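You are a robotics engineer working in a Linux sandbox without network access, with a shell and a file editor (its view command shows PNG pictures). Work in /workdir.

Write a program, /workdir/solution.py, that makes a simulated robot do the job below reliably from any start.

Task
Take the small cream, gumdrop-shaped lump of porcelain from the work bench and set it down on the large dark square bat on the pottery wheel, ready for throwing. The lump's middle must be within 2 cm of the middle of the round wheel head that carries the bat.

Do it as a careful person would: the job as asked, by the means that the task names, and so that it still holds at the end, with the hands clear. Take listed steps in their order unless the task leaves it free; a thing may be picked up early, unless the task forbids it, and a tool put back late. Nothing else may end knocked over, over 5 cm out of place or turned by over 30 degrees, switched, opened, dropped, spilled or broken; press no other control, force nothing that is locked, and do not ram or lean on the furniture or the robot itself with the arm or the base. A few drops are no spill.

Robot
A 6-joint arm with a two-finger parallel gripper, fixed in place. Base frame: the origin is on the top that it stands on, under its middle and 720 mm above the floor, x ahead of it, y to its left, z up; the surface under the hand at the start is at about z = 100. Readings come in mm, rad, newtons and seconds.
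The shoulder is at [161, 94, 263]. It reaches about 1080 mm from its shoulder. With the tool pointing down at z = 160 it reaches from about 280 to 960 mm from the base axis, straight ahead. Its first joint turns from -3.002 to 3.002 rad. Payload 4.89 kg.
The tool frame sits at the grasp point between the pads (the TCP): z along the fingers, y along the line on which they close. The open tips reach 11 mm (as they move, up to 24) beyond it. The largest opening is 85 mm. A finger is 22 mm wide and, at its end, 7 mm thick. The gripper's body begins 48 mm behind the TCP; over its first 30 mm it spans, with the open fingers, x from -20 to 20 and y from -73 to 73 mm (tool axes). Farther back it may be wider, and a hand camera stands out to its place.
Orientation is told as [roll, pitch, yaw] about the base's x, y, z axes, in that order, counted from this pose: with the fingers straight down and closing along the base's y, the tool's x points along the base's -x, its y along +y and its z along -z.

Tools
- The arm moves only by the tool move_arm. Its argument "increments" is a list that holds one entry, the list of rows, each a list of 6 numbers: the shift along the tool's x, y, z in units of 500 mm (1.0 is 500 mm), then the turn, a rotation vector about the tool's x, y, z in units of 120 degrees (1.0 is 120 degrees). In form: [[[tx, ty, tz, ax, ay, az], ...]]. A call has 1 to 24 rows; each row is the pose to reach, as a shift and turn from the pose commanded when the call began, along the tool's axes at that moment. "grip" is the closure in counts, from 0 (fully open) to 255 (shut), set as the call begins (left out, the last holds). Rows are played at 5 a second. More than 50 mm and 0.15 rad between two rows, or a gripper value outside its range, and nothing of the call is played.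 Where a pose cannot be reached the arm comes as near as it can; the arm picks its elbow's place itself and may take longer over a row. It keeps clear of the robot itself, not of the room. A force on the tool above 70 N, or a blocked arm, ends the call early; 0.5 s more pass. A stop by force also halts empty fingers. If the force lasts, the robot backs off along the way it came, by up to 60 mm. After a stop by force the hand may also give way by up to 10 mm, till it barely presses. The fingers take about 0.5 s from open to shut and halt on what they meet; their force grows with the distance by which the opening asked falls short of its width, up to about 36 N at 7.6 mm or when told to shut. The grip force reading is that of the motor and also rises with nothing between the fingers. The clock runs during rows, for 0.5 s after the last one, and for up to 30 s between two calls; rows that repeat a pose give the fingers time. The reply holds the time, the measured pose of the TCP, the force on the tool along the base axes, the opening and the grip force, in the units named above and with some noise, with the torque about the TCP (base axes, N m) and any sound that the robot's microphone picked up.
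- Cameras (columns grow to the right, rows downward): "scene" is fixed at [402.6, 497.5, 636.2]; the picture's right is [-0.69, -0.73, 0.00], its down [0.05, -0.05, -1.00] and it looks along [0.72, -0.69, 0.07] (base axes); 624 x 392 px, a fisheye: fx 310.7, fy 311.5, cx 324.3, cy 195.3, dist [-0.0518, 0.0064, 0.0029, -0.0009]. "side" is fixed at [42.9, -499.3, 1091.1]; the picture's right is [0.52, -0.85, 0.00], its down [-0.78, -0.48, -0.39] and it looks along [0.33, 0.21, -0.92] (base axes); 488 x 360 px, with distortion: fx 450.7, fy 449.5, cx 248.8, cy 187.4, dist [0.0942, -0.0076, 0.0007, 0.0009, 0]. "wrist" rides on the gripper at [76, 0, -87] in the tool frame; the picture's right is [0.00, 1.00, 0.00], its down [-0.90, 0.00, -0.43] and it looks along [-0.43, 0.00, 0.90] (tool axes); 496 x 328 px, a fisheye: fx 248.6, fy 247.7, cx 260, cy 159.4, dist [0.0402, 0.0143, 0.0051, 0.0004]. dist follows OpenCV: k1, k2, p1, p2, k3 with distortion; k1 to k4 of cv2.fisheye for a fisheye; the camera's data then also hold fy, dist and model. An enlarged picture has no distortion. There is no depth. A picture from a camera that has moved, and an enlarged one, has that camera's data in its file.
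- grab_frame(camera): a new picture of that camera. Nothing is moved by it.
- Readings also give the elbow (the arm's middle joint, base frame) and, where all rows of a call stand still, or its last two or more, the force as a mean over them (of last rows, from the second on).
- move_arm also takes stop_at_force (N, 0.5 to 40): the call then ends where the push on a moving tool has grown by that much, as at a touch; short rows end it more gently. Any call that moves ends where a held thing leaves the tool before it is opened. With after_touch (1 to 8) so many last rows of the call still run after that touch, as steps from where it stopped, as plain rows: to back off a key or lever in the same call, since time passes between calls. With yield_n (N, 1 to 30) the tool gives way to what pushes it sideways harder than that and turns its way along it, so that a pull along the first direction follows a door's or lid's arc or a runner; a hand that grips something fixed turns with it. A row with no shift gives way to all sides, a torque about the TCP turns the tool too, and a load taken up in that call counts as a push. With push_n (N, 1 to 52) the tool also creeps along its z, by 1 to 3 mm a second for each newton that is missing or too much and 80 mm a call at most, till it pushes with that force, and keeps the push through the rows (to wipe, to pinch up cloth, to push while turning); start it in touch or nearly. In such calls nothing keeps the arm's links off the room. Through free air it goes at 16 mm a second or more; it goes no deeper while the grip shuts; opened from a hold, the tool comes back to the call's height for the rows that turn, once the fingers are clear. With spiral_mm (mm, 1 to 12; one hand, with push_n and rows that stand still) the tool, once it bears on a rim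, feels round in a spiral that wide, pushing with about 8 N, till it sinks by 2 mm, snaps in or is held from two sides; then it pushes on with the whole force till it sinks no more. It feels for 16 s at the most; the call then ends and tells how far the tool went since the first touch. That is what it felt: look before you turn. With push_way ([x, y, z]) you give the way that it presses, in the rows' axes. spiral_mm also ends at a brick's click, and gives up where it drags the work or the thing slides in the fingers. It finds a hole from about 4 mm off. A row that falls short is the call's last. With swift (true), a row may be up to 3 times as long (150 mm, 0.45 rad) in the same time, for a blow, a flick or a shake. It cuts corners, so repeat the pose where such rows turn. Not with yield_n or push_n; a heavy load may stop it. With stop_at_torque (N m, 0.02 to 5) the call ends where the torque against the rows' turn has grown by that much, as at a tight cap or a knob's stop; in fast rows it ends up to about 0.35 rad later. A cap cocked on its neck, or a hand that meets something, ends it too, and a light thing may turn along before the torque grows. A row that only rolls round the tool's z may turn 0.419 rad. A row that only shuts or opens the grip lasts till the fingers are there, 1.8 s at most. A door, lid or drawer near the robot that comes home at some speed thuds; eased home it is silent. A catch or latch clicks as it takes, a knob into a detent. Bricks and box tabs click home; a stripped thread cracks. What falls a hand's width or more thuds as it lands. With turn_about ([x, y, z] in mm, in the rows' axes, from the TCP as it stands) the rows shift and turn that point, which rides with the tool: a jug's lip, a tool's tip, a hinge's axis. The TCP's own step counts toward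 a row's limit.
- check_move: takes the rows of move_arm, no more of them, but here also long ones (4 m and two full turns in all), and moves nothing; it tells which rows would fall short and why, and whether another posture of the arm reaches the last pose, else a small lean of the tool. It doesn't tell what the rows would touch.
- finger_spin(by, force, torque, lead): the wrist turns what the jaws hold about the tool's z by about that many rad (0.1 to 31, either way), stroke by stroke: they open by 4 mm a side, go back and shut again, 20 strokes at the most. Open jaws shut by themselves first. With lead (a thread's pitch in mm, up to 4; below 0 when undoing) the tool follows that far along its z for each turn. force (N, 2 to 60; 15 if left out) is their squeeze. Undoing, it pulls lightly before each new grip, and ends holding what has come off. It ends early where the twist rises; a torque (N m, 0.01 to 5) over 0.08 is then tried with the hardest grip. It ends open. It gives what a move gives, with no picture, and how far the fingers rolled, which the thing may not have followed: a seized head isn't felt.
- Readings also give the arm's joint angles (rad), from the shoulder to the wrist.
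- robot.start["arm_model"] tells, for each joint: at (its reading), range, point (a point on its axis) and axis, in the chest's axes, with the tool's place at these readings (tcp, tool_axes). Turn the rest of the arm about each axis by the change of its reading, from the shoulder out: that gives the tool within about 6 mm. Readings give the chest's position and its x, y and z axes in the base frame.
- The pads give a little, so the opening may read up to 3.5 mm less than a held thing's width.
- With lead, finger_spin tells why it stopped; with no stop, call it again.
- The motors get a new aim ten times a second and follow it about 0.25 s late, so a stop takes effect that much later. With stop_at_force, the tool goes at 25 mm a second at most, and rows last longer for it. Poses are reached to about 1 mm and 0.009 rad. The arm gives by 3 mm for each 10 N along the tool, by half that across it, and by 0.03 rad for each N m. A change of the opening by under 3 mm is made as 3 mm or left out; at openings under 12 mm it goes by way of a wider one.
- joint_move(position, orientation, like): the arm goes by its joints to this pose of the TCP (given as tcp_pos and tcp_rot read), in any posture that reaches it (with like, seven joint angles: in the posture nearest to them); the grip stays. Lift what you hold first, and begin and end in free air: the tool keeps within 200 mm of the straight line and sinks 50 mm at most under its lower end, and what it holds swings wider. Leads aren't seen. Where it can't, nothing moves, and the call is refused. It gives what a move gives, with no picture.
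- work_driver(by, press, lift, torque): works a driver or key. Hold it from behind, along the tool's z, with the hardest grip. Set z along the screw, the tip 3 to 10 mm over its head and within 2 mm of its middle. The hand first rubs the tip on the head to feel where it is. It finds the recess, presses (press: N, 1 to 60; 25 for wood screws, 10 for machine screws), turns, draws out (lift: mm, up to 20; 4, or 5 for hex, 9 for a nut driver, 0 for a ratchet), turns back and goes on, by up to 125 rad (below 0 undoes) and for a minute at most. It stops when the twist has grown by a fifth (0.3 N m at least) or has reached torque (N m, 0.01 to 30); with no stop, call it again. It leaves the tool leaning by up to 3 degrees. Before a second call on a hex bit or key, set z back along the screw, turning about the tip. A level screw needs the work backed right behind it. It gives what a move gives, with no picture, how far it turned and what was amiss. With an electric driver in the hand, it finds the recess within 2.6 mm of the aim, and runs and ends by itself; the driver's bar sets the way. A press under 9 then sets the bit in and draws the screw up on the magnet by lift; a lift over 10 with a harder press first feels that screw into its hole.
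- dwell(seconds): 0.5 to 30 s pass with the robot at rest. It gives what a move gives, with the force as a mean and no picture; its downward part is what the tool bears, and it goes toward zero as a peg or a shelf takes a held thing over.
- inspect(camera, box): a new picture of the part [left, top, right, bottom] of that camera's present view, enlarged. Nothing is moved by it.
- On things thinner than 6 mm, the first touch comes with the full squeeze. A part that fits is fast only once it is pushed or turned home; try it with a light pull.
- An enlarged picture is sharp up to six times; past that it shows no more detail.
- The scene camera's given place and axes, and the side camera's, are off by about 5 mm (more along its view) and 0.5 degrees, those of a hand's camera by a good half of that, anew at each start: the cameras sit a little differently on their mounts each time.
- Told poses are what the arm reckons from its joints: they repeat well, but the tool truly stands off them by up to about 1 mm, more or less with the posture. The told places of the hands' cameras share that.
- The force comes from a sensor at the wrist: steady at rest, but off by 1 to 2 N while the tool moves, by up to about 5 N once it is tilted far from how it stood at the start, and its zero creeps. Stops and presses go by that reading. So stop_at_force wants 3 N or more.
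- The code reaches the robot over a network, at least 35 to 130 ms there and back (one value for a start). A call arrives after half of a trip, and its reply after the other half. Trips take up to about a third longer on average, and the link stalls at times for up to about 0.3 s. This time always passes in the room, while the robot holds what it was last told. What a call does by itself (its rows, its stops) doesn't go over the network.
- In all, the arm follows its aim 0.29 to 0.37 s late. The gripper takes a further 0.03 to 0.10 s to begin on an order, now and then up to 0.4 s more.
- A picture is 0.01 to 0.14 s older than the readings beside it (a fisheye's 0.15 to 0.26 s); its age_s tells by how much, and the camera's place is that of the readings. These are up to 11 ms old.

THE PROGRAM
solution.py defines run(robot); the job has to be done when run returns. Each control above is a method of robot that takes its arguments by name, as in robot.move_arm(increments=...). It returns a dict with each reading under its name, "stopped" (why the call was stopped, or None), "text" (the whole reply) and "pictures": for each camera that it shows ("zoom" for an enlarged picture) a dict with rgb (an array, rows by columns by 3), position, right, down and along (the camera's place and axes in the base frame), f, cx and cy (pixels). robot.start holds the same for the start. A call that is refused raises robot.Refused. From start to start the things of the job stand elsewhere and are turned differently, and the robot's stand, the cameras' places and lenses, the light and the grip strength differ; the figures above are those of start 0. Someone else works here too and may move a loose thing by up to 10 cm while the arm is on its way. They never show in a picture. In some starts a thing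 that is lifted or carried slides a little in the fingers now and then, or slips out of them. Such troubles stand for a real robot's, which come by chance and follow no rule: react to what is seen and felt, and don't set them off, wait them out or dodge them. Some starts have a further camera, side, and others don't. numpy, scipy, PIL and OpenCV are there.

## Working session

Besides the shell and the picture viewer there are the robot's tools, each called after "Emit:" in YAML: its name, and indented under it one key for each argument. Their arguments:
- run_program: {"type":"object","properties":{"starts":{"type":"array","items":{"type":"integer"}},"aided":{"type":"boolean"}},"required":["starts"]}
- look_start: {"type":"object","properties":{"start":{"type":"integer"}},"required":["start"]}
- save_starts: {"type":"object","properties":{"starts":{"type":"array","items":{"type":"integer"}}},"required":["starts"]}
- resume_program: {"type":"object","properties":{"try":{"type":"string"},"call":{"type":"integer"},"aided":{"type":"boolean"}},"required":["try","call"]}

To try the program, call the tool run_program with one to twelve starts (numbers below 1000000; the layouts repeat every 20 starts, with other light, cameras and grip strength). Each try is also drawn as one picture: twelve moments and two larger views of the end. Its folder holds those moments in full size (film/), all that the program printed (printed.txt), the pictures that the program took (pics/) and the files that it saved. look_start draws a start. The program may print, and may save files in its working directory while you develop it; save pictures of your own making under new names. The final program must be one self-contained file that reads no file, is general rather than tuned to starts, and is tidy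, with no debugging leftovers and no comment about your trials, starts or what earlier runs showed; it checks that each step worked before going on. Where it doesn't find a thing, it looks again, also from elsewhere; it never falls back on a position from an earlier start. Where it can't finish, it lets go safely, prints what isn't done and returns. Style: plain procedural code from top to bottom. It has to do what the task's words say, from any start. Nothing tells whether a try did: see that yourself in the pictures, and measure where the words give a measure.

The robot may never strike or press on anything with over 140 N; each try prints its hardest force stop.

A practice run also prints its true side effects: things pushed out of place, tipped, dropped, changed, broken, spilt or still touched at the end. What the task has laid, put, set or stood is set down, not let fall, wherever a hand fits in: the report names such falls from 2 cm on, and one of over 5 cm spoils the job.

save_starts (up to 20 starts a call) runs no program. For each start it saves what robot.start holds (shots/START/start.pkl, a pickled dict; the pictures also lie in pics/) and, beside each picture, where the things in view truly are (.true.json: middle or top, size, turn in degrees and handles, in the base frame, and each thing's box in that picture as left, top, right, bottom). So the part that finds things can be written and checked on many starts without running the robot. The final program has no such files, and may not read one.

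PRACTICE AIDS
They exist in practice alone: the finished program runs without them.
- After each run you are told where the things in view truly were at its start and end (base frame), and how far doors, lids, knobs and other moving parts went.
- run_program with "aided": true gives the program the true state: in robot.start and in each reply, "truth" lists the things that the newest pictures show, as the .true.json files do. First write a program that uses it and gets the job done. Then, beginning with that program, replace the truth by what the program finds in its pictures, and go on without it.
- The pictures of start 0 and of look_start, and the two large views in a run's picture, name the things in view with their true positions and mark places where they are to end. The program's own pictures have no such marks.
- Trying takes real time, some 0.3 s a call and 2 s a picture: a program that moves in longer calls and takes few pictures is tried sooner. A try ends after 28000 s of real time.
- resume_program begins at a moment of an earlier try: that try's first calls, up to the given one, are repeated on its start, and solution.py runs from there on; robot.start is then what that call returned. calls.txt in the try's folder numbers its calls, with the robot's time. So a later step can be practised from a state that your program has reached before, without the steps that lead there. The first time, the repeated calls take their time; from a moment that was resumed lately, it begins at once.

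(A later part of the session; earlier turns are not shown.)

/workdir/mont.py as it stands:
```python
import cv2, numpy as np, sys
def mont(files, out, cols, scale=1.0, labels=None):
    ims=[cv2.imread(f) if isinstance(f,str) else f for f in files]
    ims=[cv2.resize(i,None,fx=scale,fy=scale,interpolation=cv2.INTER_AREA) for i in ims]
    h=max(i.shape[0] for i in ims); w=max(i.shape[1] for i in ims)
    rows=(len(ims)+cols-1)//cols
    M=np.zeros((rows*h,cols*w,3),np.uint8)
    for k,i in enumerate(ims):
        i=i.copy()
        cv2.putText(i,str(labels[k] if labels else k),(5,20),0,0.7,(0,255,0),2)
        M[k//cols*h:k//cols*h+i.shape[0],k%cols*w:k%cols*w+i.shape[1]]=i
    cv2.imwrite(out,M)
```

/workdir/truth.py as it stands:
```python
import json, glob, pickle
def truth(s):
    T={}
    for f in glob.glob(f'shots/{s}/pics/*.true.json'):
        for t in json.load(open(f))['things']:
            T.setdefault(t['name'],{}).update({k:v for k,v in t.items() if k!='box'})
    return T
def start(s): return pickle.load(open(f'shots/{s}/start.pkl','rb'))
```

```bash
cd /workdir; python3 -c "
from truth import *
import numpy as np
for s in range(20):
    T=truth(s); d=start(s)
    L=T.get('small porcelain lump',{}); c=np.array(L.get('corners',[[0,0,0]]*4))
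    B=T.get('square bat',{}); P=T.get('water pail',{}); H=T.get('wheel head',{})
    print(s,'tcp',d['tcp_pos'],d['tcp_rot'],'L',L.get('centre'),L.get('top_z'),c[0,2],round(np.linalg.norm(c[0]-c[1])),round(np.linalg.norm(c[2]-c[1])),'H',H.get('top'),H.get('size'),'B',B.get('centre'),B.get('size'),B.get('yaw'),'P',P.get('centre'),P.get('size'))
    print('    ',[k for k in T if k not in ('small porcelain lump','wheel head','square bat','water pail','wheel speed knob','wheel direction switch','wheel power switch')], {c:p['position'].tolist() for c,p in d['pictures'].items()}, d['joint angles'])
"; cat shots/1/pics/000_side.true.json
```

```text
0 tcp [434.0, -207.8, 355.2] [-0.003, 0.0, -0.002] L [191.0, -520.0, 30.0] 73.0 17.0 57 58 H [660.0, -509.0, 173.0] [220.0, 220.0] B [660.0, -509.0, 178.0] [191.0, 191.0, 9.0] -155.0 P [408.0, -229.0, 187.0] [167.0, 167.0, 174.0]
     [] {'scene': [402.6, 497.5, 636.2], 'wrist': [358.3, -207.7, 442.3], 'side': [42.9, -499.3, 1091.1]} [-0.824, -0.183, 0.0, 1.969, 1.789, 1.573, -0.822]
1 tcp [404.6, -257.5, 461.7] [0.0, 0.0, 0.002] L [191.0, -520.0, 30.0] 73.0 17.0 57 58 H [661.0, -509.0, 173.0] [220.0, 220.0] B None None None P [408.0, -228.0, 187.0] [167.0, 167.0, 174.0]
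     [] {'scene': [397.5, -500.1, 793.5], 'wrist': [328.2, -258.5, 548.7], 'side': [509.2, -541.0, 1137.9]} [-0.958, -0.195, 0.0, 1.705, 1.51, 1.571, -0.96]
2 tcp [529.9, -13.2, 369.1] [0.0, 0.0, 0.0] L [241.0, -520.0, 30.0] 73.0 17.0 57 58 H [711.0, -509.0, 173.0] [220.0, 220.0] B None None None P [458.0, -228.0, 187.0] [167.0, 167.0, 174.0]
     [] {'scene': [401.2, -649.3, 632.7], 'wrist': [454.1, -13.6, 456.2], 'side': [188.1, -499.6, 1088.4]} [-0.318, -0.08, 0.0, 1.845, 1.765, 1.571, -0.318]
3 tcp [531.9, -296.5, 443.7] [0.0, 0.0, 0.0] L [241.0, -520.0, 30.0] 73.0 17.0 57 58 H [710.0, -509.0, 173.0] [220.0, 220.0] B [710.0, -509.0, 178.0] [191.0, 191.0, 9.0] -155.0 P [458.0, -229.0, 187.0] [167.0, 167.0, 174.0]
     [] {'scene': [398.6, 498.2, 793.2], 'wrist': [456.2, -296.0, 531.0], 'side': [151.9, -505.3, 1480.0]} [-0.803, 0.115, 0.0, 1.454, 1.569, 1.571, -0.803]
4 tcp [202.7, -467.3, 449.3] [0.0, 0.0, 0.0] L [241.0, -520.0, 30.0] 73.0 17.0 57 58 H [711.0, -509.0, 173.0] [220.0, 220.0] B None None None P [458.0, -228.0, 187.0] [167.0, 167.0, 174.0]
     ['pottery wheel plug'] {'scene': [50.8, -651.2, 792.7], 'wrist': [125.6, -466.8, 536.5], 'side': [688.9, -366.0, 1126.2]} [-1.552, -0.052, 0.0, 1.613, 1.56, 1.571, -1.553]
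5 tcp [452.9, -224.4, 426.4] [-0.001, 0.002, 0.0] L [241.0, -520.0, 30.0] 73.0 17.0 57 58 H [710.0, -509.0, 173.0] [220.0, 220.0] B None None None P [458.0, -229.0, 187.0] [167.0, 167.0, 174.0]
     [] {'scene': [402.5, 648.5, 793.9], 'wrist': [376.1, -223.7, 513.8], 'side': [439.2, -473.6, 1160.4]} [-0.817, -0.14, 0.0, 1.751, 1.609, 1.573, -0.817]
6 tcp [375.9, -267.7, 368.5] [0.0, 0.0, 0.0] L [241.0, -520.0, 30.0] 73.0 17.0 57 58 H [711.0, -509.0, 173.0] [220.0, 220.0] B None None None P [458.0, -228.0, 187.0] [167.0, 167.0, 174.0]
     [] {'scene': [402.3, 648.4, 633.7], 'wrist': [300.2, -267.8, 455.7], 'side': [291.3, -416.0, 1155.8]} [-1.033, -0.223, 0.0, 1.965, 1.742, 1.571, -1.033]
7 tcp [548.8, -163.4, 399.7] [0.0, 0.0, 0.0] L [241.0, -520.0, 30.0] 73.0 17.0 57 58 H [711.0, -509.0, 173.0] [220.0, 220.0] B [711.0, -509.0, 178.0] [191.0, 191.0, 9.0] -154.0 P [458.0, -228.0, 187.0] [167.0, 167.0, 174.0]
     [] {'scene': [222.5, 497.9, 794.5], 'wrist': [472.1, -164.0, 486.7], 'side': [178.6, -286.5, 1129.3]} [-0.586, 0.019, 0.0, 1.67, 1.689, 1.571, -0.586]
8 tcp [289.2, -322.5, 366.2] [0.0, 0.0, 0.0] L [241.0, -520.0, 30.0] 73.0 17.0 57 58 H [711.0, -509.0, 173.0] [220.0, 220.0] B None None None P [458.0, -228.0, 187.0] [167.0, 167.0, 174.0]
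     [] {'scene': [53.2, -501.0, 635.0], 'wrist': [212.2, -322.8, 453.5], 'side': [260.0, -304.1, 1504.0]} [-1.299, -0.274, 0.0, 2.009, 1.735, 1.571, -1.299]
9 tcp [246.8, -451.7, 386.2] [-0.002, 0.0, 0.0] L [241.0, -520.0, 30.0] 73.0 17.0 57 58 H [711.0, -509.0, 173.0] [220.0, 220.0] B None None None P [458.0, -228.0, 187.0] [167.0, 167.0, 174.0]
     ['pottery wheel plug', 'pottery wheel cord'] {'scene': [50.7, -647.4, 793.7], 'wrist': [169.7, -451.3, 473.2], 'side': [725.7, -488.0, 1106.4]} [-1.457, -0.042, 0.0, 1.765, 1.724, 1.571, -1.457]
10 tcp [538.7, -137.9, 415.0] [0.0, 0.0, 0.0] L [241.0, -520.0, 30.0] 73.0 17.0 57 58 H [711.0, -509.0, 173.0] [220.0, 220.0] B None None None P [458.0, -228.0, 187.0] [167.0, 167.0, 174.0]
     [] {'scene': [402.6, 647.8, 636.6], 'wrist': [462.3, -137.2, 502.2], 'side': [760.9, -463.0, 1096.1]} [-0.553, -0.026, 0.0, 1.676, 1.649, 1.571, -0.553]
11 tcp [99.7, -496.4, 417.3] [0.002, 0.0, 0.0] L [191.0, -520.0, 30.0] 73.0 17.0 57 58 H [661.0, -509.0, 173.0] [220.0, 220.0] B None None None P None None
     ['pottery wheel plug'] {'scene': [399.7, -498.8, 792.6], 'wrist': [23.6, -497.1, 504.0], 'side': [527.5, -320.0, 1150.7]} [-1.763, -0.026, 0.0, 1.67, 1.642, 1.571, -1.763]
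12 tcp [115.8, -512.8, 357.1] [0.0, 0.004, 0.0] L [241.0, -520.0, 30.0] 73.0 17.0 57 58 H [711.0, -509.0, 173.0] [220.0, 220.0] B None None None P None None
     ['pottery wheel plug', 'clay scale tare button', 'clay scale', 'bisque beaker'] {'scene': [399.6, -499.5, 792.5], 'wrist': [40.0, -513.4, 444.5], 'side': [674.7, -459.2, 1126.2]} [-1.724, 0.038, 0.0, 1.761, 1.799, 1.574, -1.724]
13 tcp [473.8, -194.1, 449.8] [-0.002, -0.002, 0.0] L [241.0, -520.0, 30.0] 73.0 17.0 57 58 H [710.0, -509.0, 173.0] [220.0, 220.0] B None None None P [458.0, -229.0, 187.0] [167.0, 167.0, 174.0]
     [] {'scene': [398.4, -500.5, 792.8], 'wrist': [397.8, -193.2, 536.8], 'side': [663.8, -618.3, 1098.4]} [-0.737, -0.133, 0.0, 1.684, 1.555, 1.571, -0.735]
14 tcp [544.3, -331.4, 427.9] [0.0, 0.0, -0.002] L [241.0, -520.0, 30.0] 73.0 17.0 57 58 H [710.0, -509.0, 173.0] [220.0, 220.0] B [710.0, -509.0, 178.0] [191.0, 191.0, 9.0] -155.0 P [458.0, -229.0, 187.0] [167.0, 167.0, 174.0]
     [] {'scene': [401.0, -649.5, 792.6], 'wrist': [468.5, -331.0, 515.0], 'side': [281.5, -518.5, 1143.5]} [-0.831, 0.188, 0.0, 1.41, 1.597, 1.571, -0.829]
15 tcp [401.7, -250.1, 376.9] [0.0, 0.0, 0.0] L [241.0, -520.0, 30.0] 73.0 17.0 57 58 H [711.0, -509.0, 173.0] [220.0, 220.0] B [711.0, -509.0, 178.0] [191.0, 191.0, 9.0] -154.0 P [458.0, -228.0, 187.0] [167.0, 167.0, 174.0]
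     [] {'scene': [402.8, 497.8, 635.9], 'wrist': [326.1, -250.5, 463.8], 'side': [130.7, -436.3, 1116.4]} [-0.953, -0.202, 0.0, 1.929, 1.726, 1.571, -0.955]
16 tcp [418.3, -409.5, 406.0] [0.0, 0.002, 0.002] L [241.0, -520.0, 30.0] 73.0 17.0 57 58 H [711.0, -509.0, 173.0] [220.0, 220.0] B [711.0, -509.0, 178.0] [191.0, 191.0, 9.0] -154.0 P [458.0, -228.0, 187.0] [167.0, 167.0, 174.0]
     [] {'scene': [398.2, -648.0, 633.7], 'wrist': [342.2, -410.7, 493.4], 'side': [266.3, -645.7, 1476.5]} [-1.1, 0.089, 0.0, 1.58, 1.669, 1.573, -1.101]
17 tcp [490.7, -248.5, 353.9] [0.0, 0.0, -0.003] L [241.0, -520.0, 30.0] 73.0 17.0 57 58 H [711.0, -509.0, 173.0] [220.0, 220.0] B [711.0, -509.0, 178.0] [191.0, 191.0, 9.0] -154.0 P [458.0, -228.0, 187.0] [167.0, 167.0, 174.0]
     [] {'scene': [398.3, 497.6, 794.0], 'wrist': [415.1, -248.0, 441.2], 'side': [621.2, -632.2, 1105.3]} [-0.796, -0.005, 0.0, 1.813, 1.808, 1.571, -0.792]
18 tcp [76.0, -468.6, 406.8] [0.0, 0.0, -0.001] L [241.0, -520.0, 30.0] 73.0 17.0 57 58 H [711.0, -509.0, 173.0] [220.0, 220.0] B None None None P None None
     ['bisque beaker', 'clay scale tare button', 'clay scale', 'pottery wheel plug'] {'scene': [400.9, -500.3, 792.6], 'wrist': [-0.1, -469.2, 494.0], 'side': [612.7, -437.7, 1143.6]} [-1.827, -0.096, 0.0, 1.763, 1.665, 1.571, -1.826]
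19 tcp [488.4, -107.9, 401.7] [-0.002, -0.002, 0.0] L [241.0, -520.0, 30.0] 73.0 17.0 57 58 H [711.0, -509.0, 173.0] [220.0, 220.0] B None None None P [458.0, -228.0, 187.0] [167.0, 167.0, 174.0]
     [] {'scene': [402.3, 648.7, 793.7], 'wrist': [411.9, -108.4, 488.7], 'side': [89.2, -338.7, 1098.9]} [-0.555, -0.166, 0.0, 1.834, 1.672, 1.571, -0.555]
{"time_s": 0.0, "things": [{"name": "small porcelain lump", "centre": [191.0, -520.0, 30.0], "corners": [[215.0, -553.0, 17.0], [224.0, -497.0, 17.0], [167.0, -487.0, 17.0], [159.0, -543.0, 17.0]], "top_z": 73.0, "box": [133, 219, 163, 248]}, {"name": "wheel head", "top": [661.0, -509.0, 173.0], "size": [220.0, 220.0], "yaw": 180.0}, {"name": "water pail", "centre": [408.0, -228.0, 187.0], "size": [167.0, 167.0, 174.0], "yaw": -180.0, "tilt": 0, "foot_top_z": [100.0, 274.0], "box": [224, 109, 300, 188]}, {"name": "wheel speed knob", "centre": [615.0, -222.0, 116.0], "handles": [[615.0, -222.0, 122.0]], "moves": "turns", "axis": [0.0, 0.0, -1.0], "pivot": [615.0, -222.0, 102.0], "now": 0.0, "shut_open": [0.0, 200.0], "box": [322, 182, 340, 200]}]}
```

Emit:
save_starts:
  starts: [20,21,22,23,24,25,26,27,28,29,1000,1001,1002,1003,50004,50005,50006,777707,777708,777709]

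```text
shots/20: start.pkl, pics/000_scene.true.json, pics/000_wrist.true.json, pics/000_side.true.json
shots/21: start.pkl, pics/000_scene.true.json, pics/000_wrist.true.json, pics/000_side.true.json
shots/22: start.pkl, pics/000_scene.true.json, pics/000_wrist.true.json, pics/000_side.true.json
shots/23: start.pkl, pics/000_scene.true.json, pics/000_wrist.true.json, pics/000_side.true.json
shots/24: start.pkl, pics/000_scene.true.json, pics/000_wrist.true.json, pics/000_side.true.json
shots/25: start.pkl, pics/000_scene.true.json, pics/000_wrist.true.json, pics/000_side.true.json
shots/26: start.pkl, pics/000_scene.true.json, pics/000_wrist.true.json, pics/000_side.true.json
shots/27: start.pkl, pics/000_scene.true.json, pics/000_wrist.true.json, pics/000_side.true.json
shots/28: start.pkl, pics/000_scene.true.json, pics/000_wrist.true.json, pics/000_side.true.json
shots/29: start.pkl, pics/000_scene.true.json, pics/000_wrist.true.json, pics/000_side.true.json
shots/1000: start.pkl, pics/000_scene.true.json, pics/000_wrist.true.json, pics/000_side.true.json
shots/1001: start.pkl, pics/000_scene.true.json, pics/000_wrist.true.json, pics/000_side.true.json
shots/1002: start.pkl, pics/000_scene.true.json, pics/000_wrist.true.json, pics/000_side.true.json
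shots/1003: start.pkl, pics/000_scene.true.json, pics/000_wrist.true.json, pics/000_side.true.json
shots/50004: start.pkl, pics/000_scene.true.json, pics/000_wrist.true.json, pics/000_side.true.json
shots/50005: start.pkl, pics/000_scene.true.json, pics/000_wrist.true.json, pics/000_side.true.json
shots/50006: start.pkl, pics/000_scene.true.json, pics/000_wrist.true.json, pics/000_side.true.json
shots/777707: start.pkl, pics/000_scene.true.json, pics/000_wrist.true.json, pics/000_side.true.json
shots/777708: start.pkl, pics/000_scene.true.json, pics/000_wrist.true.json, pics/000_side.true.json
shots/777709: start.pkl, pics/000_scene.true.json, pics/000_wrist.true.json, pics/000_side.true.json
```

```bash
cd /workdir; cat > solution.py <<'E'
import pickle
import numpy as np
from scipy.spatial.transform import Rotation as Rot

R0 = np.diag([-1.0, 1.0, -1.0])
def rot_of(r): return Rot.from_euler("xyz", r["tcp_rot"]).as_matrix() @ R0
def ori(yaw, pitch=0.0): return Rot.from_euler("xyz", [0, pitch, yaw]).as_matrix() @ R0

def move(robot, r, pos, R, **kw):
    for _ in range(4):
        p0, Rn = np.array(r["tcp_pos"]), rot_of(r)
        d = Rn.T @ (np.array(pos) - p0); w = Rot.from_matrix(Rn.T @ R).as_rotvec()
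        n = int(max(np.linalg.norm(d) / 40, np.linalg.norm(w) / 0.12)) + 1
        rows = [list(d * k / n / 500) + list(w * k / n / np.radians(120)) for k in range(1, n + 1)][:24]
        r = robot.move_arm(increments=[rows], **kw)
        if n <= 24 or r["stopped"]: break
    return r

def run(robot):
    r = robot.start
    T = {t["name"]: t for t in r["truth"]["things"]} if isinstance(r["truth"], dict) else {t["name"]: t for t in r["truth"]}
    L = np.array(T["small porcelain lump"]["centre"]); H = np.array(T["wheel head"]["top"])
    shots = {}
    r = move(robot, r, [r["tcp_pos"][0], r["tcp_pos"][1], 450], ori(0))
    print(r["text"]); print(r.keys(), r["pictures"].keys())
    r = move(robot, r, [H[0] - 80, H[1], 470], ori(0))
    shots["wheel"] = robot.grab_frame(camera="wrist")
    print(shots["wheel"]["text"], shots["wheel"].keys())
    shots["wheelz"] = robot.inspect(camera="wrist", box=[110, 10, 410, 260])
    print(shots["wheelz"]["text"])
    r = move(robot, r, [L[0], L[1], 450], ori(0))
    shots["l450"] = robot.grab_frame(camera="wrist")
    r = move(robot, r, [L[0], L[1], 200], ori(0))
    shots["l200"] = robot.grab_frame(camera="wrist")
    r = move(robot, r, [L[0], L[1], 100], ori(0))
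    shots["l100"] = robot.grab_frame(camera="wrist")
    shots["l100z"] = robot.inspect(camera="wrist", box=[150, 40, 370, 260])
    r = move(robot, r, [L[0] - 50, L[1], 120], ori(0, -0.5))
    shots["tilt"] = robot.grab_frame(camera="wrist")
    r = move(robot, r, [L[0], L[1], 100], ori(0))
    for z in (70, 50, 40, 30):
        r = move(robot, r, [L[0], L[1], z], ori(0), stop_at_force=5)
        print(z, r["stopped"], r["tcp_pos"], r["ft_force"])
        shots[f"l{z}"] = robot.grab_frame(camera="wrist")
    for g in (20, 30, 40, 50, 70):
        r = robot.move_arm(increments=[[[0]*6]*3], grip=g)
        print(g, r["grip_width"], r["grip_force"], r["ft_force"])
    shots["grip"] = robot.grab_frame(camera="wrist")
    r = move(robot, r, [L[0], L[1], 80], ori(0))
    r = robot.dwell(seconds=1); print(r["text"])
    r = move(robot, r, [L[0], L[1], 330], ori(0))
    r = move(robot, r, [H[0], H[1], 330], ori(0))
    r = robot.dwell(seconds=1); print(r["text"])
    shots["over"] = robot.grab_frame(camera="wrist")
    r = move(robot, r, [H[0], H[1], 230], ori(0))
    r = move(robot, r, [H[0], H[1], 200], ori(0), stop_at_force=4)
    print(r["text"])
    r = robot.dwell(seconds=1); print(r["text"])
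    r = robot.move_arm(increments=[[[0]*6]*3], grip=0)
    print(r["text"])
    r = move(robot, r, [H[0], H[1], 330], ori(0))
    shots["end1"] = robot.grab_frame(camera="wrist")
    r = move(robot, r, [H[0] - 80, H[1], 470], ori(0))
    shots["end2"] = robot.grab_frame(camera="wrist")
    pickle.dump(shots, open("shots.pkl", "wb"))
E
```

```text
(no output)
```

Emit:
run_program:
  starts: [0]
  aided: true

```text
start 0: the program crashed; ended at 0 s after 0 calls; force stops 0; side effects: none; picture: runs/003_start0/film.png
truly, at the start (base frame, mm): small porcelain lump middle [191.0, -520.0, 30.0]; wheel head top [660.0, -509.0, 173.0], turned 180.0 degrees; water pail middle [408.0, -229.0, 187.0], turned 180.0 degrees; wheel speed knob middle [615.0, -222.0, 116.0], turned to 0.0 degrees (shut 0.0, open 200.0); wheel direction switch middle [697.0, -203.0, 108.0], turned to 14.0 degrees (shut 14.0, open -14.0); wheel power switch middle [756.0, -188.0, 108.0], turned to 14.0 degrees (shut 14.0, open -14.0); square bat middle [660.0, -509.0, 178.0], turned -155.0 degrees; wheel head middle [660.0, -509.0, 164.0], turned to -0.0 degrees (shut 0.0, open 360.0)
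truly, at the end (base frame, mm): small porcelain lump middle [191.0, -520.0, 30.0]; wheel head top [660.0, -509.0, 173.0], turned 180.0 degrees; water pail middle [408.0, -229.0, 187.0], turned 180.0 degrees; wheel speed knob middle [615.0, -222.0, 116.0], turned to 0.0 degrees (shut 0.0, open 200.0); wheel direction switch middle [697.0, -203.0, 108.0], turned to 14.0 degrees (shut 14.0, open -14.0); wheel power switch middle [756.0, -188.0, 108.0], turned to 14.0 degrees (shut 14.0, open -14.0); square bat middle [660.0, -509.0, 178.0], turned -155.0 degrees; wheel head middle [660.0, -509.0, 164.0], turned to -0.0 degrees (shut 0.0, open 360.0)
truly, parts that move: wheel speed knob turns from 0 (shut) to 200 (open) degrees: 0 at the start, 0 to 0 on the way, 0 at the end; wheel direction switch turns from 14 (shut) to -14 (open) degrees: 14 at the start, 14 to 14 on the way, 14 at the end; wheel power switch turns from 14 (shut) to -14 (open) degrees: 14 at the start, 14 to 14 on the way, 14 at the end; wheel head turns from 0 (shut) to 360 (open) degrees: -0 at the start, -0 to -0 on the way, -0 at the end
Traceback (most recent call last):
  File "solution.py", line 22, in run
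    L = np.array(T["small porcelain lump"]["centre"]); H = np.array(T["wheel head"]["top"])
                                                                    ~~~~~~~~~~~~~~~^^^^^^^
KeyError: 'top'
```

```bash
cd /workdir; sed -i 's/H = np.array(T\["wheel head"\]\["top"\])/H = np.array(T["wheel head"].get("pivot") or T["wheel head"]["top"])/' solution.py; python3 -c "
from truth import *
import numpy as np
for s in [20, 21, 22, 23, 24, 25, 26, 27, 28, 29, 1000, 1001, 1002, 1003, 50004, 50005, 50006, 777707, 777708, 777709]:
    T=truth(s); d=start(s)
    L=T.get('small porcelain lump',{})
    B=T.get('square bat',{}); P=T.get('water pail',{}); H=T.get('wheel head',{})
    print(s,'tcp',d['tcp_pos'],'L',L.get('centre'),L.get('top_z'),'H',H.get('top'),'B',B.get('yaw'),{c:(p['position'].tolist(),p['f'],p['rgb'].shape[:2],p.get('model')) for c,p in d['pictures'].items() if c!='scene'})
"
```

```text
20 tcp [142.1, -542.1, 420.9] L [191.0, -520.0, 30.0] 73.0 H [661.0, -509.0, 173.0] B None {'wrist': ([66.5, -542.8, 508.2], 248.6, (328, 496), 'fisheye'), 'side': ([363.5, -659.4, 1116.3], 451.5, (360, 488), 'radial')}
21 tcp [398.1, -273.8, 402.4] L [191.0, -520.0, 30.0] 73.0 H [661.0, -509.0, 173.0] B -154.0 {'wrist': ([322.5, -274.1, 489.7], 248.6, (328, 496), 'fisheye'), 'side': ([252.4, -522.7, 1142.5], 386.9, (360, 488), 'radial')}
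22 tcp [540.9, -135.6, 366.7] L [241.0, -520.0, 30.0] 73.0 H [711.0, -509.0, 173.0] B None {'wrist': ([463.3, -135.3, 453.6], 248.6, (328, 496), 'fisheye'), 'side': ([249.7, -502.5, 1140.4], 408.5, (360, 488), 'radial')}
23 tcp [443.9, -29.6, 428.0] L [241.0, -520.0, 30.0] 73.0 H [710.0, -509.0, 173.0] B None {'wrist': ([368.0, -28.9, 515.1], 248.6, (328, 496), 'fisheye'), 'side': ([712.5, -248.5, 1090.8], 384.0, (360, 488), 'radial')}
24 tcp [584.7, -19.3, 441.4] L [241.0, -520.0, 30.0] 73.0 H [711.0, -509.0, 173.0] B None {'wrist': ([509.2, -19.1, 528.5], 248.6, (328, 496), 'fisheye'), 'side': ([489.9, -379.4, 1136.0], 332.1, (360, 488), 'radial')}
25 tcp [420.2, -451.5, 355.2] L [241.0, -520.0, 30.0] 73.0 H [711.0, -509.0, 173.0] B -154.0 {'wrist': ([343.2, -451.6, 442.1], 248.6, (328, 496), 'fisheye'), 'side': ([531.7, -34.6, 1094.7], 398.0, (360, 488), 'radial')}
26 tcp [552.4, -28.5, 384.1] L [241.0, -520.0, 30.0] 73.0 H [711.0, -509.0, 173.0] B None {'wrist': ([476.8, -28.5, 471.0], 248.6, (328, 496), 'fisheye'), 'side': ([461.7, -407.2, 1138.1], 385.5, (360, 488), 'radial')}
27 tcp [539.1, -37.8, 388.2] L [241.0, -520.0, 30.0] 73.0 H [711.0, -509.0, 173.0] B None {'wrist': ([463.2, -37.2, 475.6], 248.6, (328, 496), 'fisheye'), 'side': ([446.8, -270.6, 1142.6], 388.6, (360, 488), 'radial')}
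28 tcp [549.4, -253.2, 385.2] L [241.0, -520.0, 30.0] 73.0 H [710.0, -509.0, 173.0] B -155.0 {'wrist': ([473.6, -252.7, 472.3], 248.6, (328, 496), 'fisheye'), 'side': ([350.1, -275.3, 1158.3], 271.9, (360, 488), 'radial')}
29 tcp [514.7, -182.8, 421.2] L [241.0, -520.0, 30.0] 73.0 H [711.0, -509.0, 173.0] B None {'wrist': ([438.0, -182.4, 508.4], 248.6, (328, 496), 'fisheye'), 'side': ([245.2, -491.7, 1141.1], 412.0, (360, 488), 'radial')}
1000 tcp [275.1, -346.3, 457.9] L [191.0, -520.0, 30.0] 73.0 H [661.0, -509.0, 173.0] B None {'wrist': ([199.8, -347.2, 545.7], 248.6, (328, 496), 'fisheye'), 'side': ([582.0, -139.6, 1476.8], 490.1, (360, 488), 'radial')}
1001 tcp [272.9, -334.6, 444.5] L [191.0, -520.0, 30.0] 73.0 H [661.0, -509.0, 173.0] B None {'wrist': ([196.9, -334.0, 531.7], 248.6, (328, 496), 'fisheye'), 'side': ([-60.9, -407.9, 1435.7], 490.1, (360, 488), 'radial')}
1002 tcp [314.1, -326.3, 399.7] L [241.0, -520.0, 30.0] 73.0 H [711.0, -509.0, 173.0] B None {'wrist': ([238.3, -326.6, 486.5], 248.6, (328, 496), 'fisheye'), 'side': ([448.6, -477.8, 1159.7], 490.1, (360, 488), 'radial')}
1003 tcp [560.7, -46.3, 437.9] L [241.0, -520.0, 30.0] 73.0 H [711.0, -509.0, 173.0] B None {'wrist': ([484.4, -46.9, 524.9], 248.6, (328, 496), 'fisheye'), 'side': ([149.5, -501.3, 1087.8], 398.9, (360, 488), 'radial')}
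50004 tcp [499.3, -2.2, 412.8] L [241.0, -520.0, 30.0] 73.0 H [711.0, -509.0, 173.0] B None {'wrist': ([423.0, -2.8, 499.9], 248.6, (328, 496), 'fisheye'), 'side': ([419.0, -66.2, 1102.7], 419.7, (360, 488), 'radial')}
50005 tcp [466.0, -96.4, 415.8] L [241.0, -520.0, 30.0] 73.0 H [711.0, -509.0, 173.0] B None {'wrist': ([389.5, -97.2, 502.8], 248.6, (328, 496), 'fisheye'), 'side': ([388.7, -502.4, 1146.8], 414.7, (360, 488), 'radial')}
50006 tcp [484.7, -408.3, 389.8] L [241.0, -520.0, 30.0] 73.0 H [711.0, -509.0, 173.0] B -154.0 {'wrist': ([409.0, -408.0, 477.0], 248.6, (328, 496), 'fisheye'), 'side': ([227.6, -379.2, 1145.5], 397.1, (360, 488), 'radial')}
777707 tcp [372.5, -392.3, 391.9] L [241.0, -520.0, 30.0] 73.0 H [711.0, -509.0, 173.0] B -154.0 {'wrist': ([296.7, -392.6, 478.8], 248.6, (328, 496), 'fisheye'), 'side': ([247.0, -574.3, 1126.4], 390.8, (360, 488), 'radial')}
777708 tcp [291.0, -333.3, 383.2] L [241.0, -520.0, 30.0] 73.0 H [711.0, -509.0, 173.0] B None {'wrist': ([214.7, -333.9, 470.4], 248.6, (328, 496), 'fisheye'), 'side': ([735.2, -44.1, 1432.2], 490.1, (360, 488), 'radial')}
777709 tcp [210.8, -403.4, 458.5] L [241.0, -520.0, 30.0] 73.0 H [711.0, -509.0, 173.0] B None {'wrist': ([133.6, -403.5, 545.8], 248.6, (328, 496), 'fisheye'), 'side': ([577.6, -493.5, 1144.5], 354.5, (360, 488), 'radial')}
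```

Emit:
run_program:
  starts: [0]
  aided: true

```text
start 0: the program ran to its end; ended at 50 s after 42 calls; force stops 0; side effects: none; picture: runs/004_start0/film.png
truly, at the start (base frame, mm): small porcelain lump middle [191.0, -520.0, 30.0]; wheel head top [660.0, -509.0, 173.0], turned 180.0 degrees; water pail middle [408.0, -229.0, 187.0], turned 180.0 degrees; wheel speed knob middle [615.0, -222.0, 116.0], turned to 0.0 degrees (shut 0.0, open 200.0); wheel direction switch middle [697.0, -203.0, 108.0], turned to 14.0 degrees (shut 14.0, open -14.0); wheel power switch middle [756.0, -188.0, 108.0], turned to 14.0 degrees (shut 14.0, open -14.0); square bat middle [660.0, -509.0, 178.0], turned -155.0 degrees; wheel head middle [660.0, -509.0, 164.0], turned to -0.0 degrees (shut 0.0, open 360.0)
truly, at the end (base frame, mm): small porcelain lump middle [660.0, -508.0, 212.0]; wheel head top [660.0, -509.0, 173.0], turned 180.0 degrees; square bat middle [660.0, -509.0, 178.0], turned -155.0 degrees; wheel head middle [660.0, -509.0, 164.0], turned to 0.0 degrees (shut 0.0, open 360.0); water pail middle [408.0, -229.0, 187.0], turned 180.0 degrees
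truly, parts that move: wheel speed knob turns from 0 (shut) to 200 (open) degrees: 0 at the start, 0 to 0 on the way, 0 at the end; wheel direction switch turns from 14 (shut) to -14 (open) degrees: 14 at the start, 14 to 14 on the way, 14 at the end; wheel power switch turns from 14 (shut) to -14 (open) degrees: 14 at the start, 14 to 14 on the way, 14 at the end; wheel head turns from 0 (shut) to 360 (open) degrees: -0 at the start, -0 to -0 on the way, 0 at the end; clay scale tare button slides from 0 (shut) to 2 (open) mm: -0 at the start, -0 to -0 on the way, -0 at the end
-519.5, 69.8] [0.5, -0.3, -0.3]
50 None [190.9, -519.6, 50.1] [-0.1, 0.5, 0.2]
40 None [191.1, -520.1, 40.1] [0.4, 0.0, 0.5]
30 None [191.1, -520.3, 29.2] [0.0, -0.1, 0.1]
20 79.6 1.7 [-0.3, -1.8, 1.0]
30 76.8 4.5 [0.1, -2.5, 1.4]
40 74.0 11.3 [-0.6, -3.6, 2.8]
50 72.4 16.0 [-0.1, -2.8, 2.7]
70 67.6 31.5 [0.6, -1.7, 5.0]
t: 31.4
tcp_pos: [190.9, -519.4, 77.3]
tcp_rot: [0.005, 0.0, 0.006]
ft_force: [-0.3, -0.4, -4.7]
mean force: [-0.3, -0.15, -4.81]
moment: [0.03, -0.03, 0.01]
grip_width: 68.0
grip_force: 23.4
joint angles: [-1.578, 0.476, 0.0, 2.054, 2.524, 1.571, -1.583]
elbow: [66.0, -194.9, 641.0]
chest position: [0.1, -0.2, 262.9]
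chest axes: [[1.0, 0.0, 0.0], [0.0, 1.0, 0.0001], [0.0, -0.0001, 1.0]]
t: 39.1
tcp_pos: [659.4, -509.2, 330.1]
tcp_rot: [0.002, -0.002, -0.004]
ft_force: [0.0, 0.4, -4.3]
mean force: [0.05, 0.37, -4.3]
moment: [-0.06, -0.01, 0.01]
grip_width: 68.0
grip_force: 23.4
joint angles: [-0.876, 0.728, 0.0, 0.864, 1.592, 1.567, -0.873]
elbow: [246.0, -213.0, 579.9]
chest position: [0.1, -0.2, 262.9]
chest axes: [[1.0, 0.0, -0.0001], [0.0, 1.0, 0.0001], [0.0001, -0.0001, 1.0]]
t: 43.1
tcp_pos: [660.7, -508.9, 215.1]
tcp_rot: [-0.005, 0.004, 0.005]
ft_force: [-0.3, 0.1, -1.8]
moment: [0.04, -0.05, 0.02]
grip_width: 68.0
grip_force: 22.8
joint angles: [-0.873, 0.78, 0.0, 1.07, 1.852, 1.578, -0.876]
elbow: [258.0, -224.0, 565.1]
joints allow a turn about the tool's z of: [3.84, -2.094]
chest position: [0.1, -0.2, 262.9]
chest axes: [[1.0, 0.0, 0.0], [0.0, 1.0, 0.0], [0.0, 0.0, 1.0]]
stopped in row 1: the force on the tool changed by as much as was asked; the commanded pose now lies on the row's line, as far along as the tool got
t: 44.7
tcp_pos: [660.7, -508.9, 215.1]
tcp_rot: [-0.005, 0.004, 0.005]
ft_force: [-0.1, 0.5, -2.1]
mean force: [-0.3, 0.43, -2.11]
moment: [-0.03, -0.02, 0.03]
grip_width: 68.0
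grip_force: 23.2
joint angles: [-0.873, 0.78, 0.0, 1.07, 1.852, 1.578, -0.878]
elbow: [258.0, -224.0, 565.1]
chest position: [0.1, -0.2, 262.9]
chest axes: [[1.0, 0.0, 0.0], [0.0, 1.0, 0.0], [0.0, 0.0, 1.0]]
t: 46.2
tcp_pos: [660.6, -508.9, 215.1]
tcp_rot: [0.0, -0.002, 0.005]
ft_force: [0.1, 0.2, 0.1]
mean force: [-0.01, 0.32, -0.4]
moment: [-0.03, -0.03, 0.03]
grip_width: 85.2
grip_force: 0.0
joint angles: [-0.874, 0.78, 0.0, 1.072, 1.852, 1.569, -0.88]
elbow: [257.1, -225.0, 565.1]
joints allow a turn about the tool's z of: [3.84, -2.094]
chest position: [0.1, -0.2, 262.9]
chest axes: [[1.0, 0.0, 0.0], [0.0, 1.0, 0.0], [0.0, 0.0, 1.0]]
```

View /workdir/runs/004_start0/film.png

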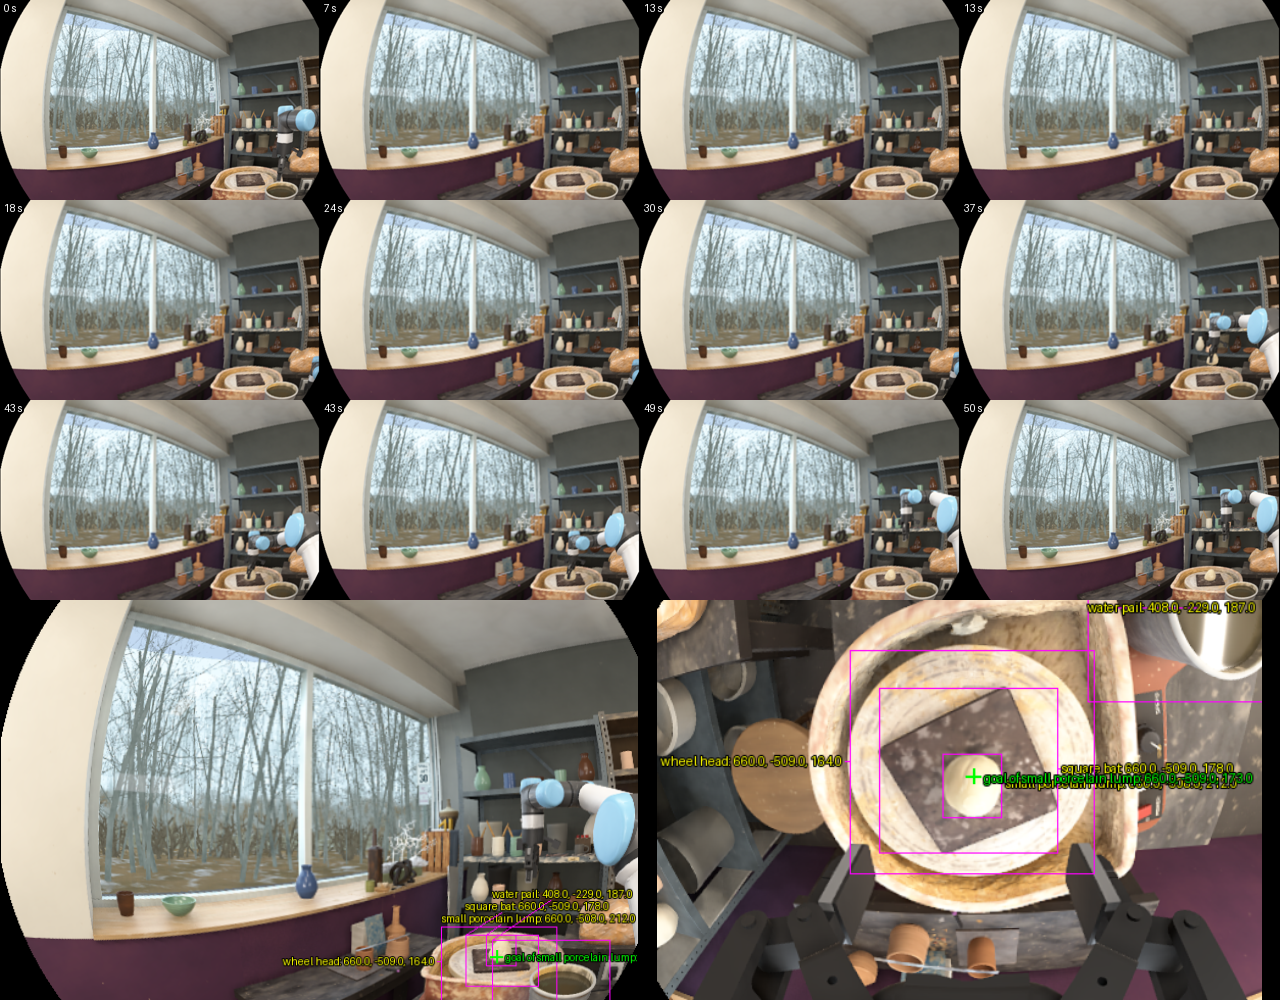

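```bash
cd /workdir; ls runs/004_start0 runs/004_start0/pics | head -80; head -c 1800 runs/004_start0/printed.txt; python3 -c "
import pickle
from mont import *
S=pickle.load(open('runs/004_start0/shots.pkl','rb'))
ims=[];lab=[]
for k,v in S.items():
    for c,p in v['pictures'].items():
        print(k,c,p['rgb'].shape,p['f'],p['position'])
        im=p['rgb'][...,::-1].copy()
        if im.shape[1]!=496: im=cv2.resize(im,None,fx=328/im.shape[0],fy=328/im.shape[0],interpolation=cv2.INTER_AREA)
        ims.append(im);lab.append(k)
mont(ims,'v/a.png',4,1,lab)
"
```

```text
runs/004_start0:
calls.txt
film
film.png
pics
printed.txt
shots.pkl
solution.py

runs/004_start0/pics:
000_scene.json
000_scene.png
000_side.json
000_side.png
000_wrist.json
000_wrist.png
003_wrist.json
003_wrist.png
004_zoom.json
004_zoom.png
007_wrist.json
007_wrist.png
009_wrist.json
009_wrist.png
011_wrist.json
011_wrist.png
012_zoom.json
012_zoom.png
015_wrist.json
015_wrist.png
018_wrist.json
018_wrist.png
021_wrist.json
021_wrist.png
023_wrist.json
023_wrist.png
025_wrist.json
025_wrist.png
032_wrist.json
032_wrist.png
040_wrist.json
040_wrist.png
047_wrist.json
047_wrist.png
050_wrist.json
050_wrist.png
t: 1.3
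tcp_pos: [433.7, -207.0, 450.8]
tcp_rot: [-0.005, -0.002, -0.002]
ft_force: [0.2, -0.2, -0.2]
moment: [0.03, -0.01, 0.01]
grip_width: 85.2
grip_force: 0.1
joint angles: [-0.824, -0.206, 0.0, 1.744, 1.541, 1.573, -0.822]
elbow: [6.0, 69.0, 679.1]
joints allow a turn about the tool's z of: [3.84, -2.094]
chest position: [0.1, -0.2, 262.9]
chest axes: [[1.0, 0.0, 0.0], [0.0, 1.0, 0.0], [0.0, 0.0, 1.0]]
dict_keys(['stopped', 'text', 't', 'tcp_pos', 'tcp_rot', 'ft_force', 'moment', 'grip_width', 'grip_force', 'joint angles', 'elbow', "joints allow a turn about the tool's z of", 'chest position', 'chest axes', 'truth', 'pictures']) dict_keys([])
taken dict_keys(['stopped', 'text', 'taken', 'truth', 'pictures'])
1.31 times; it has an f, cx and cy of its own
70 None [191.0, -519.5, 69.8] [0.5, -0.3, -0.3]
50 None [190.9, -519.6, 50.1] [-0.1, 0.5, 0.2]
40 None [191.1, -520.1, 40.1] [0.4, 0.0, 0.5]
30 None [191.1, -520.3, 29.2] [0.0, -0.1, 0.1]
20 79.6 1.7 [-0.3, -1.8, 1.0]
30 76.8 4.5 [0.1, -2.5, 1.4]
40 74.0 11.3 [-0.6, -3.6, 2.8]
50 72.4 16.0 [-0.1, -2.8, 2.7]
70 67.6 31.5 [0.6, -1.7, 5.0]
t: 31.4
tcp_pos: [190.9, -519.4, 77.3]
tcp_rot: [0.005, 0.0, 0.006]
ft_force: [-0.3, -0.4, -4.7]
mean force: [-0.3, -0.15, -4.81]
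moment: [0.03, -0.03, 0.01]
grip_width: 68.0
grip_force: 23.4
joint angles: [-1.578, 0.476, 0.0, 2.054, 2.524, 1.571, -1.583]
elbow: [66.0, -194.9, 641.0]
chest position: [0.1, -0.2, 262.9]
chest axes: [[1.0, 0.0, 0.0], [0.0, 1.0, 0.0001], [0.0, -0.0001, 1.0]]
t: 39.1
tcp_pos: [659.4, -509.2, 330.1]
tcp_rot: [0.002, -0.002, -0.004]
ft_force: [0.0, 0.4, -4.3]
mean force: [0.05, 0.37, -4.3]
moment: [-0.06, -0.01, 0.01]
grip_width: 68.0
grip_force: 23.4
joint angles: [-0.876, 0.728, 0.0, 0.864, 1.592, 1.567, -0.873]
elbow: [246.0, -213.0, 579.9]
chest positionwheel wrist (328, 496, 3) 248.6 [ 504.6 -510.4  553.9]
wheelz zoom (496, 496, 3) 324.8 [ 504.6 -510.3  554. ]
l450 wrist (328, 496, 3) 248.6 [ 115.1 -522.   539.2]
l200 wrist (328, 496, 3) 248.6 [ 115.2 -521.3  287.5]
l100 wrist (328, 496, 3) 248.6 [ 115.  -520.2  186.7]
l100z zoom (496, 496, 3) 490.8 [ 115.  -520.1  186.7]
tilt wrist (328, 496, 3) 248.6 [  34.3 -520.2  161.2]
l70 wrist (328, 496, 3) 248.6 [ 114.9 -519.6  156.7]
l50 wrist (328, 496, 3) 248.6 [ 115.6 -520.4  137.4]
l40 wrist (328, 496, 3) 248.6 [ 115.1 -520.1  126.8]
l30 wrist (328, 496, 3) 248.6 [ 115.1 -520.1  116.3]
grip wrist (328, 496, 3) 248.6 [ 115.  -520.3  119.2]
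over wrist (328, 496, 3) 248.6 [ 583.4 -509.4  416.7]
end1 wrist (328, 496, 3) 248.6 [ 584.  -509.9  417.4]
end2 wrist (328, 496, 3) 248.6 [ 503.8 -508.7  556.6]
```

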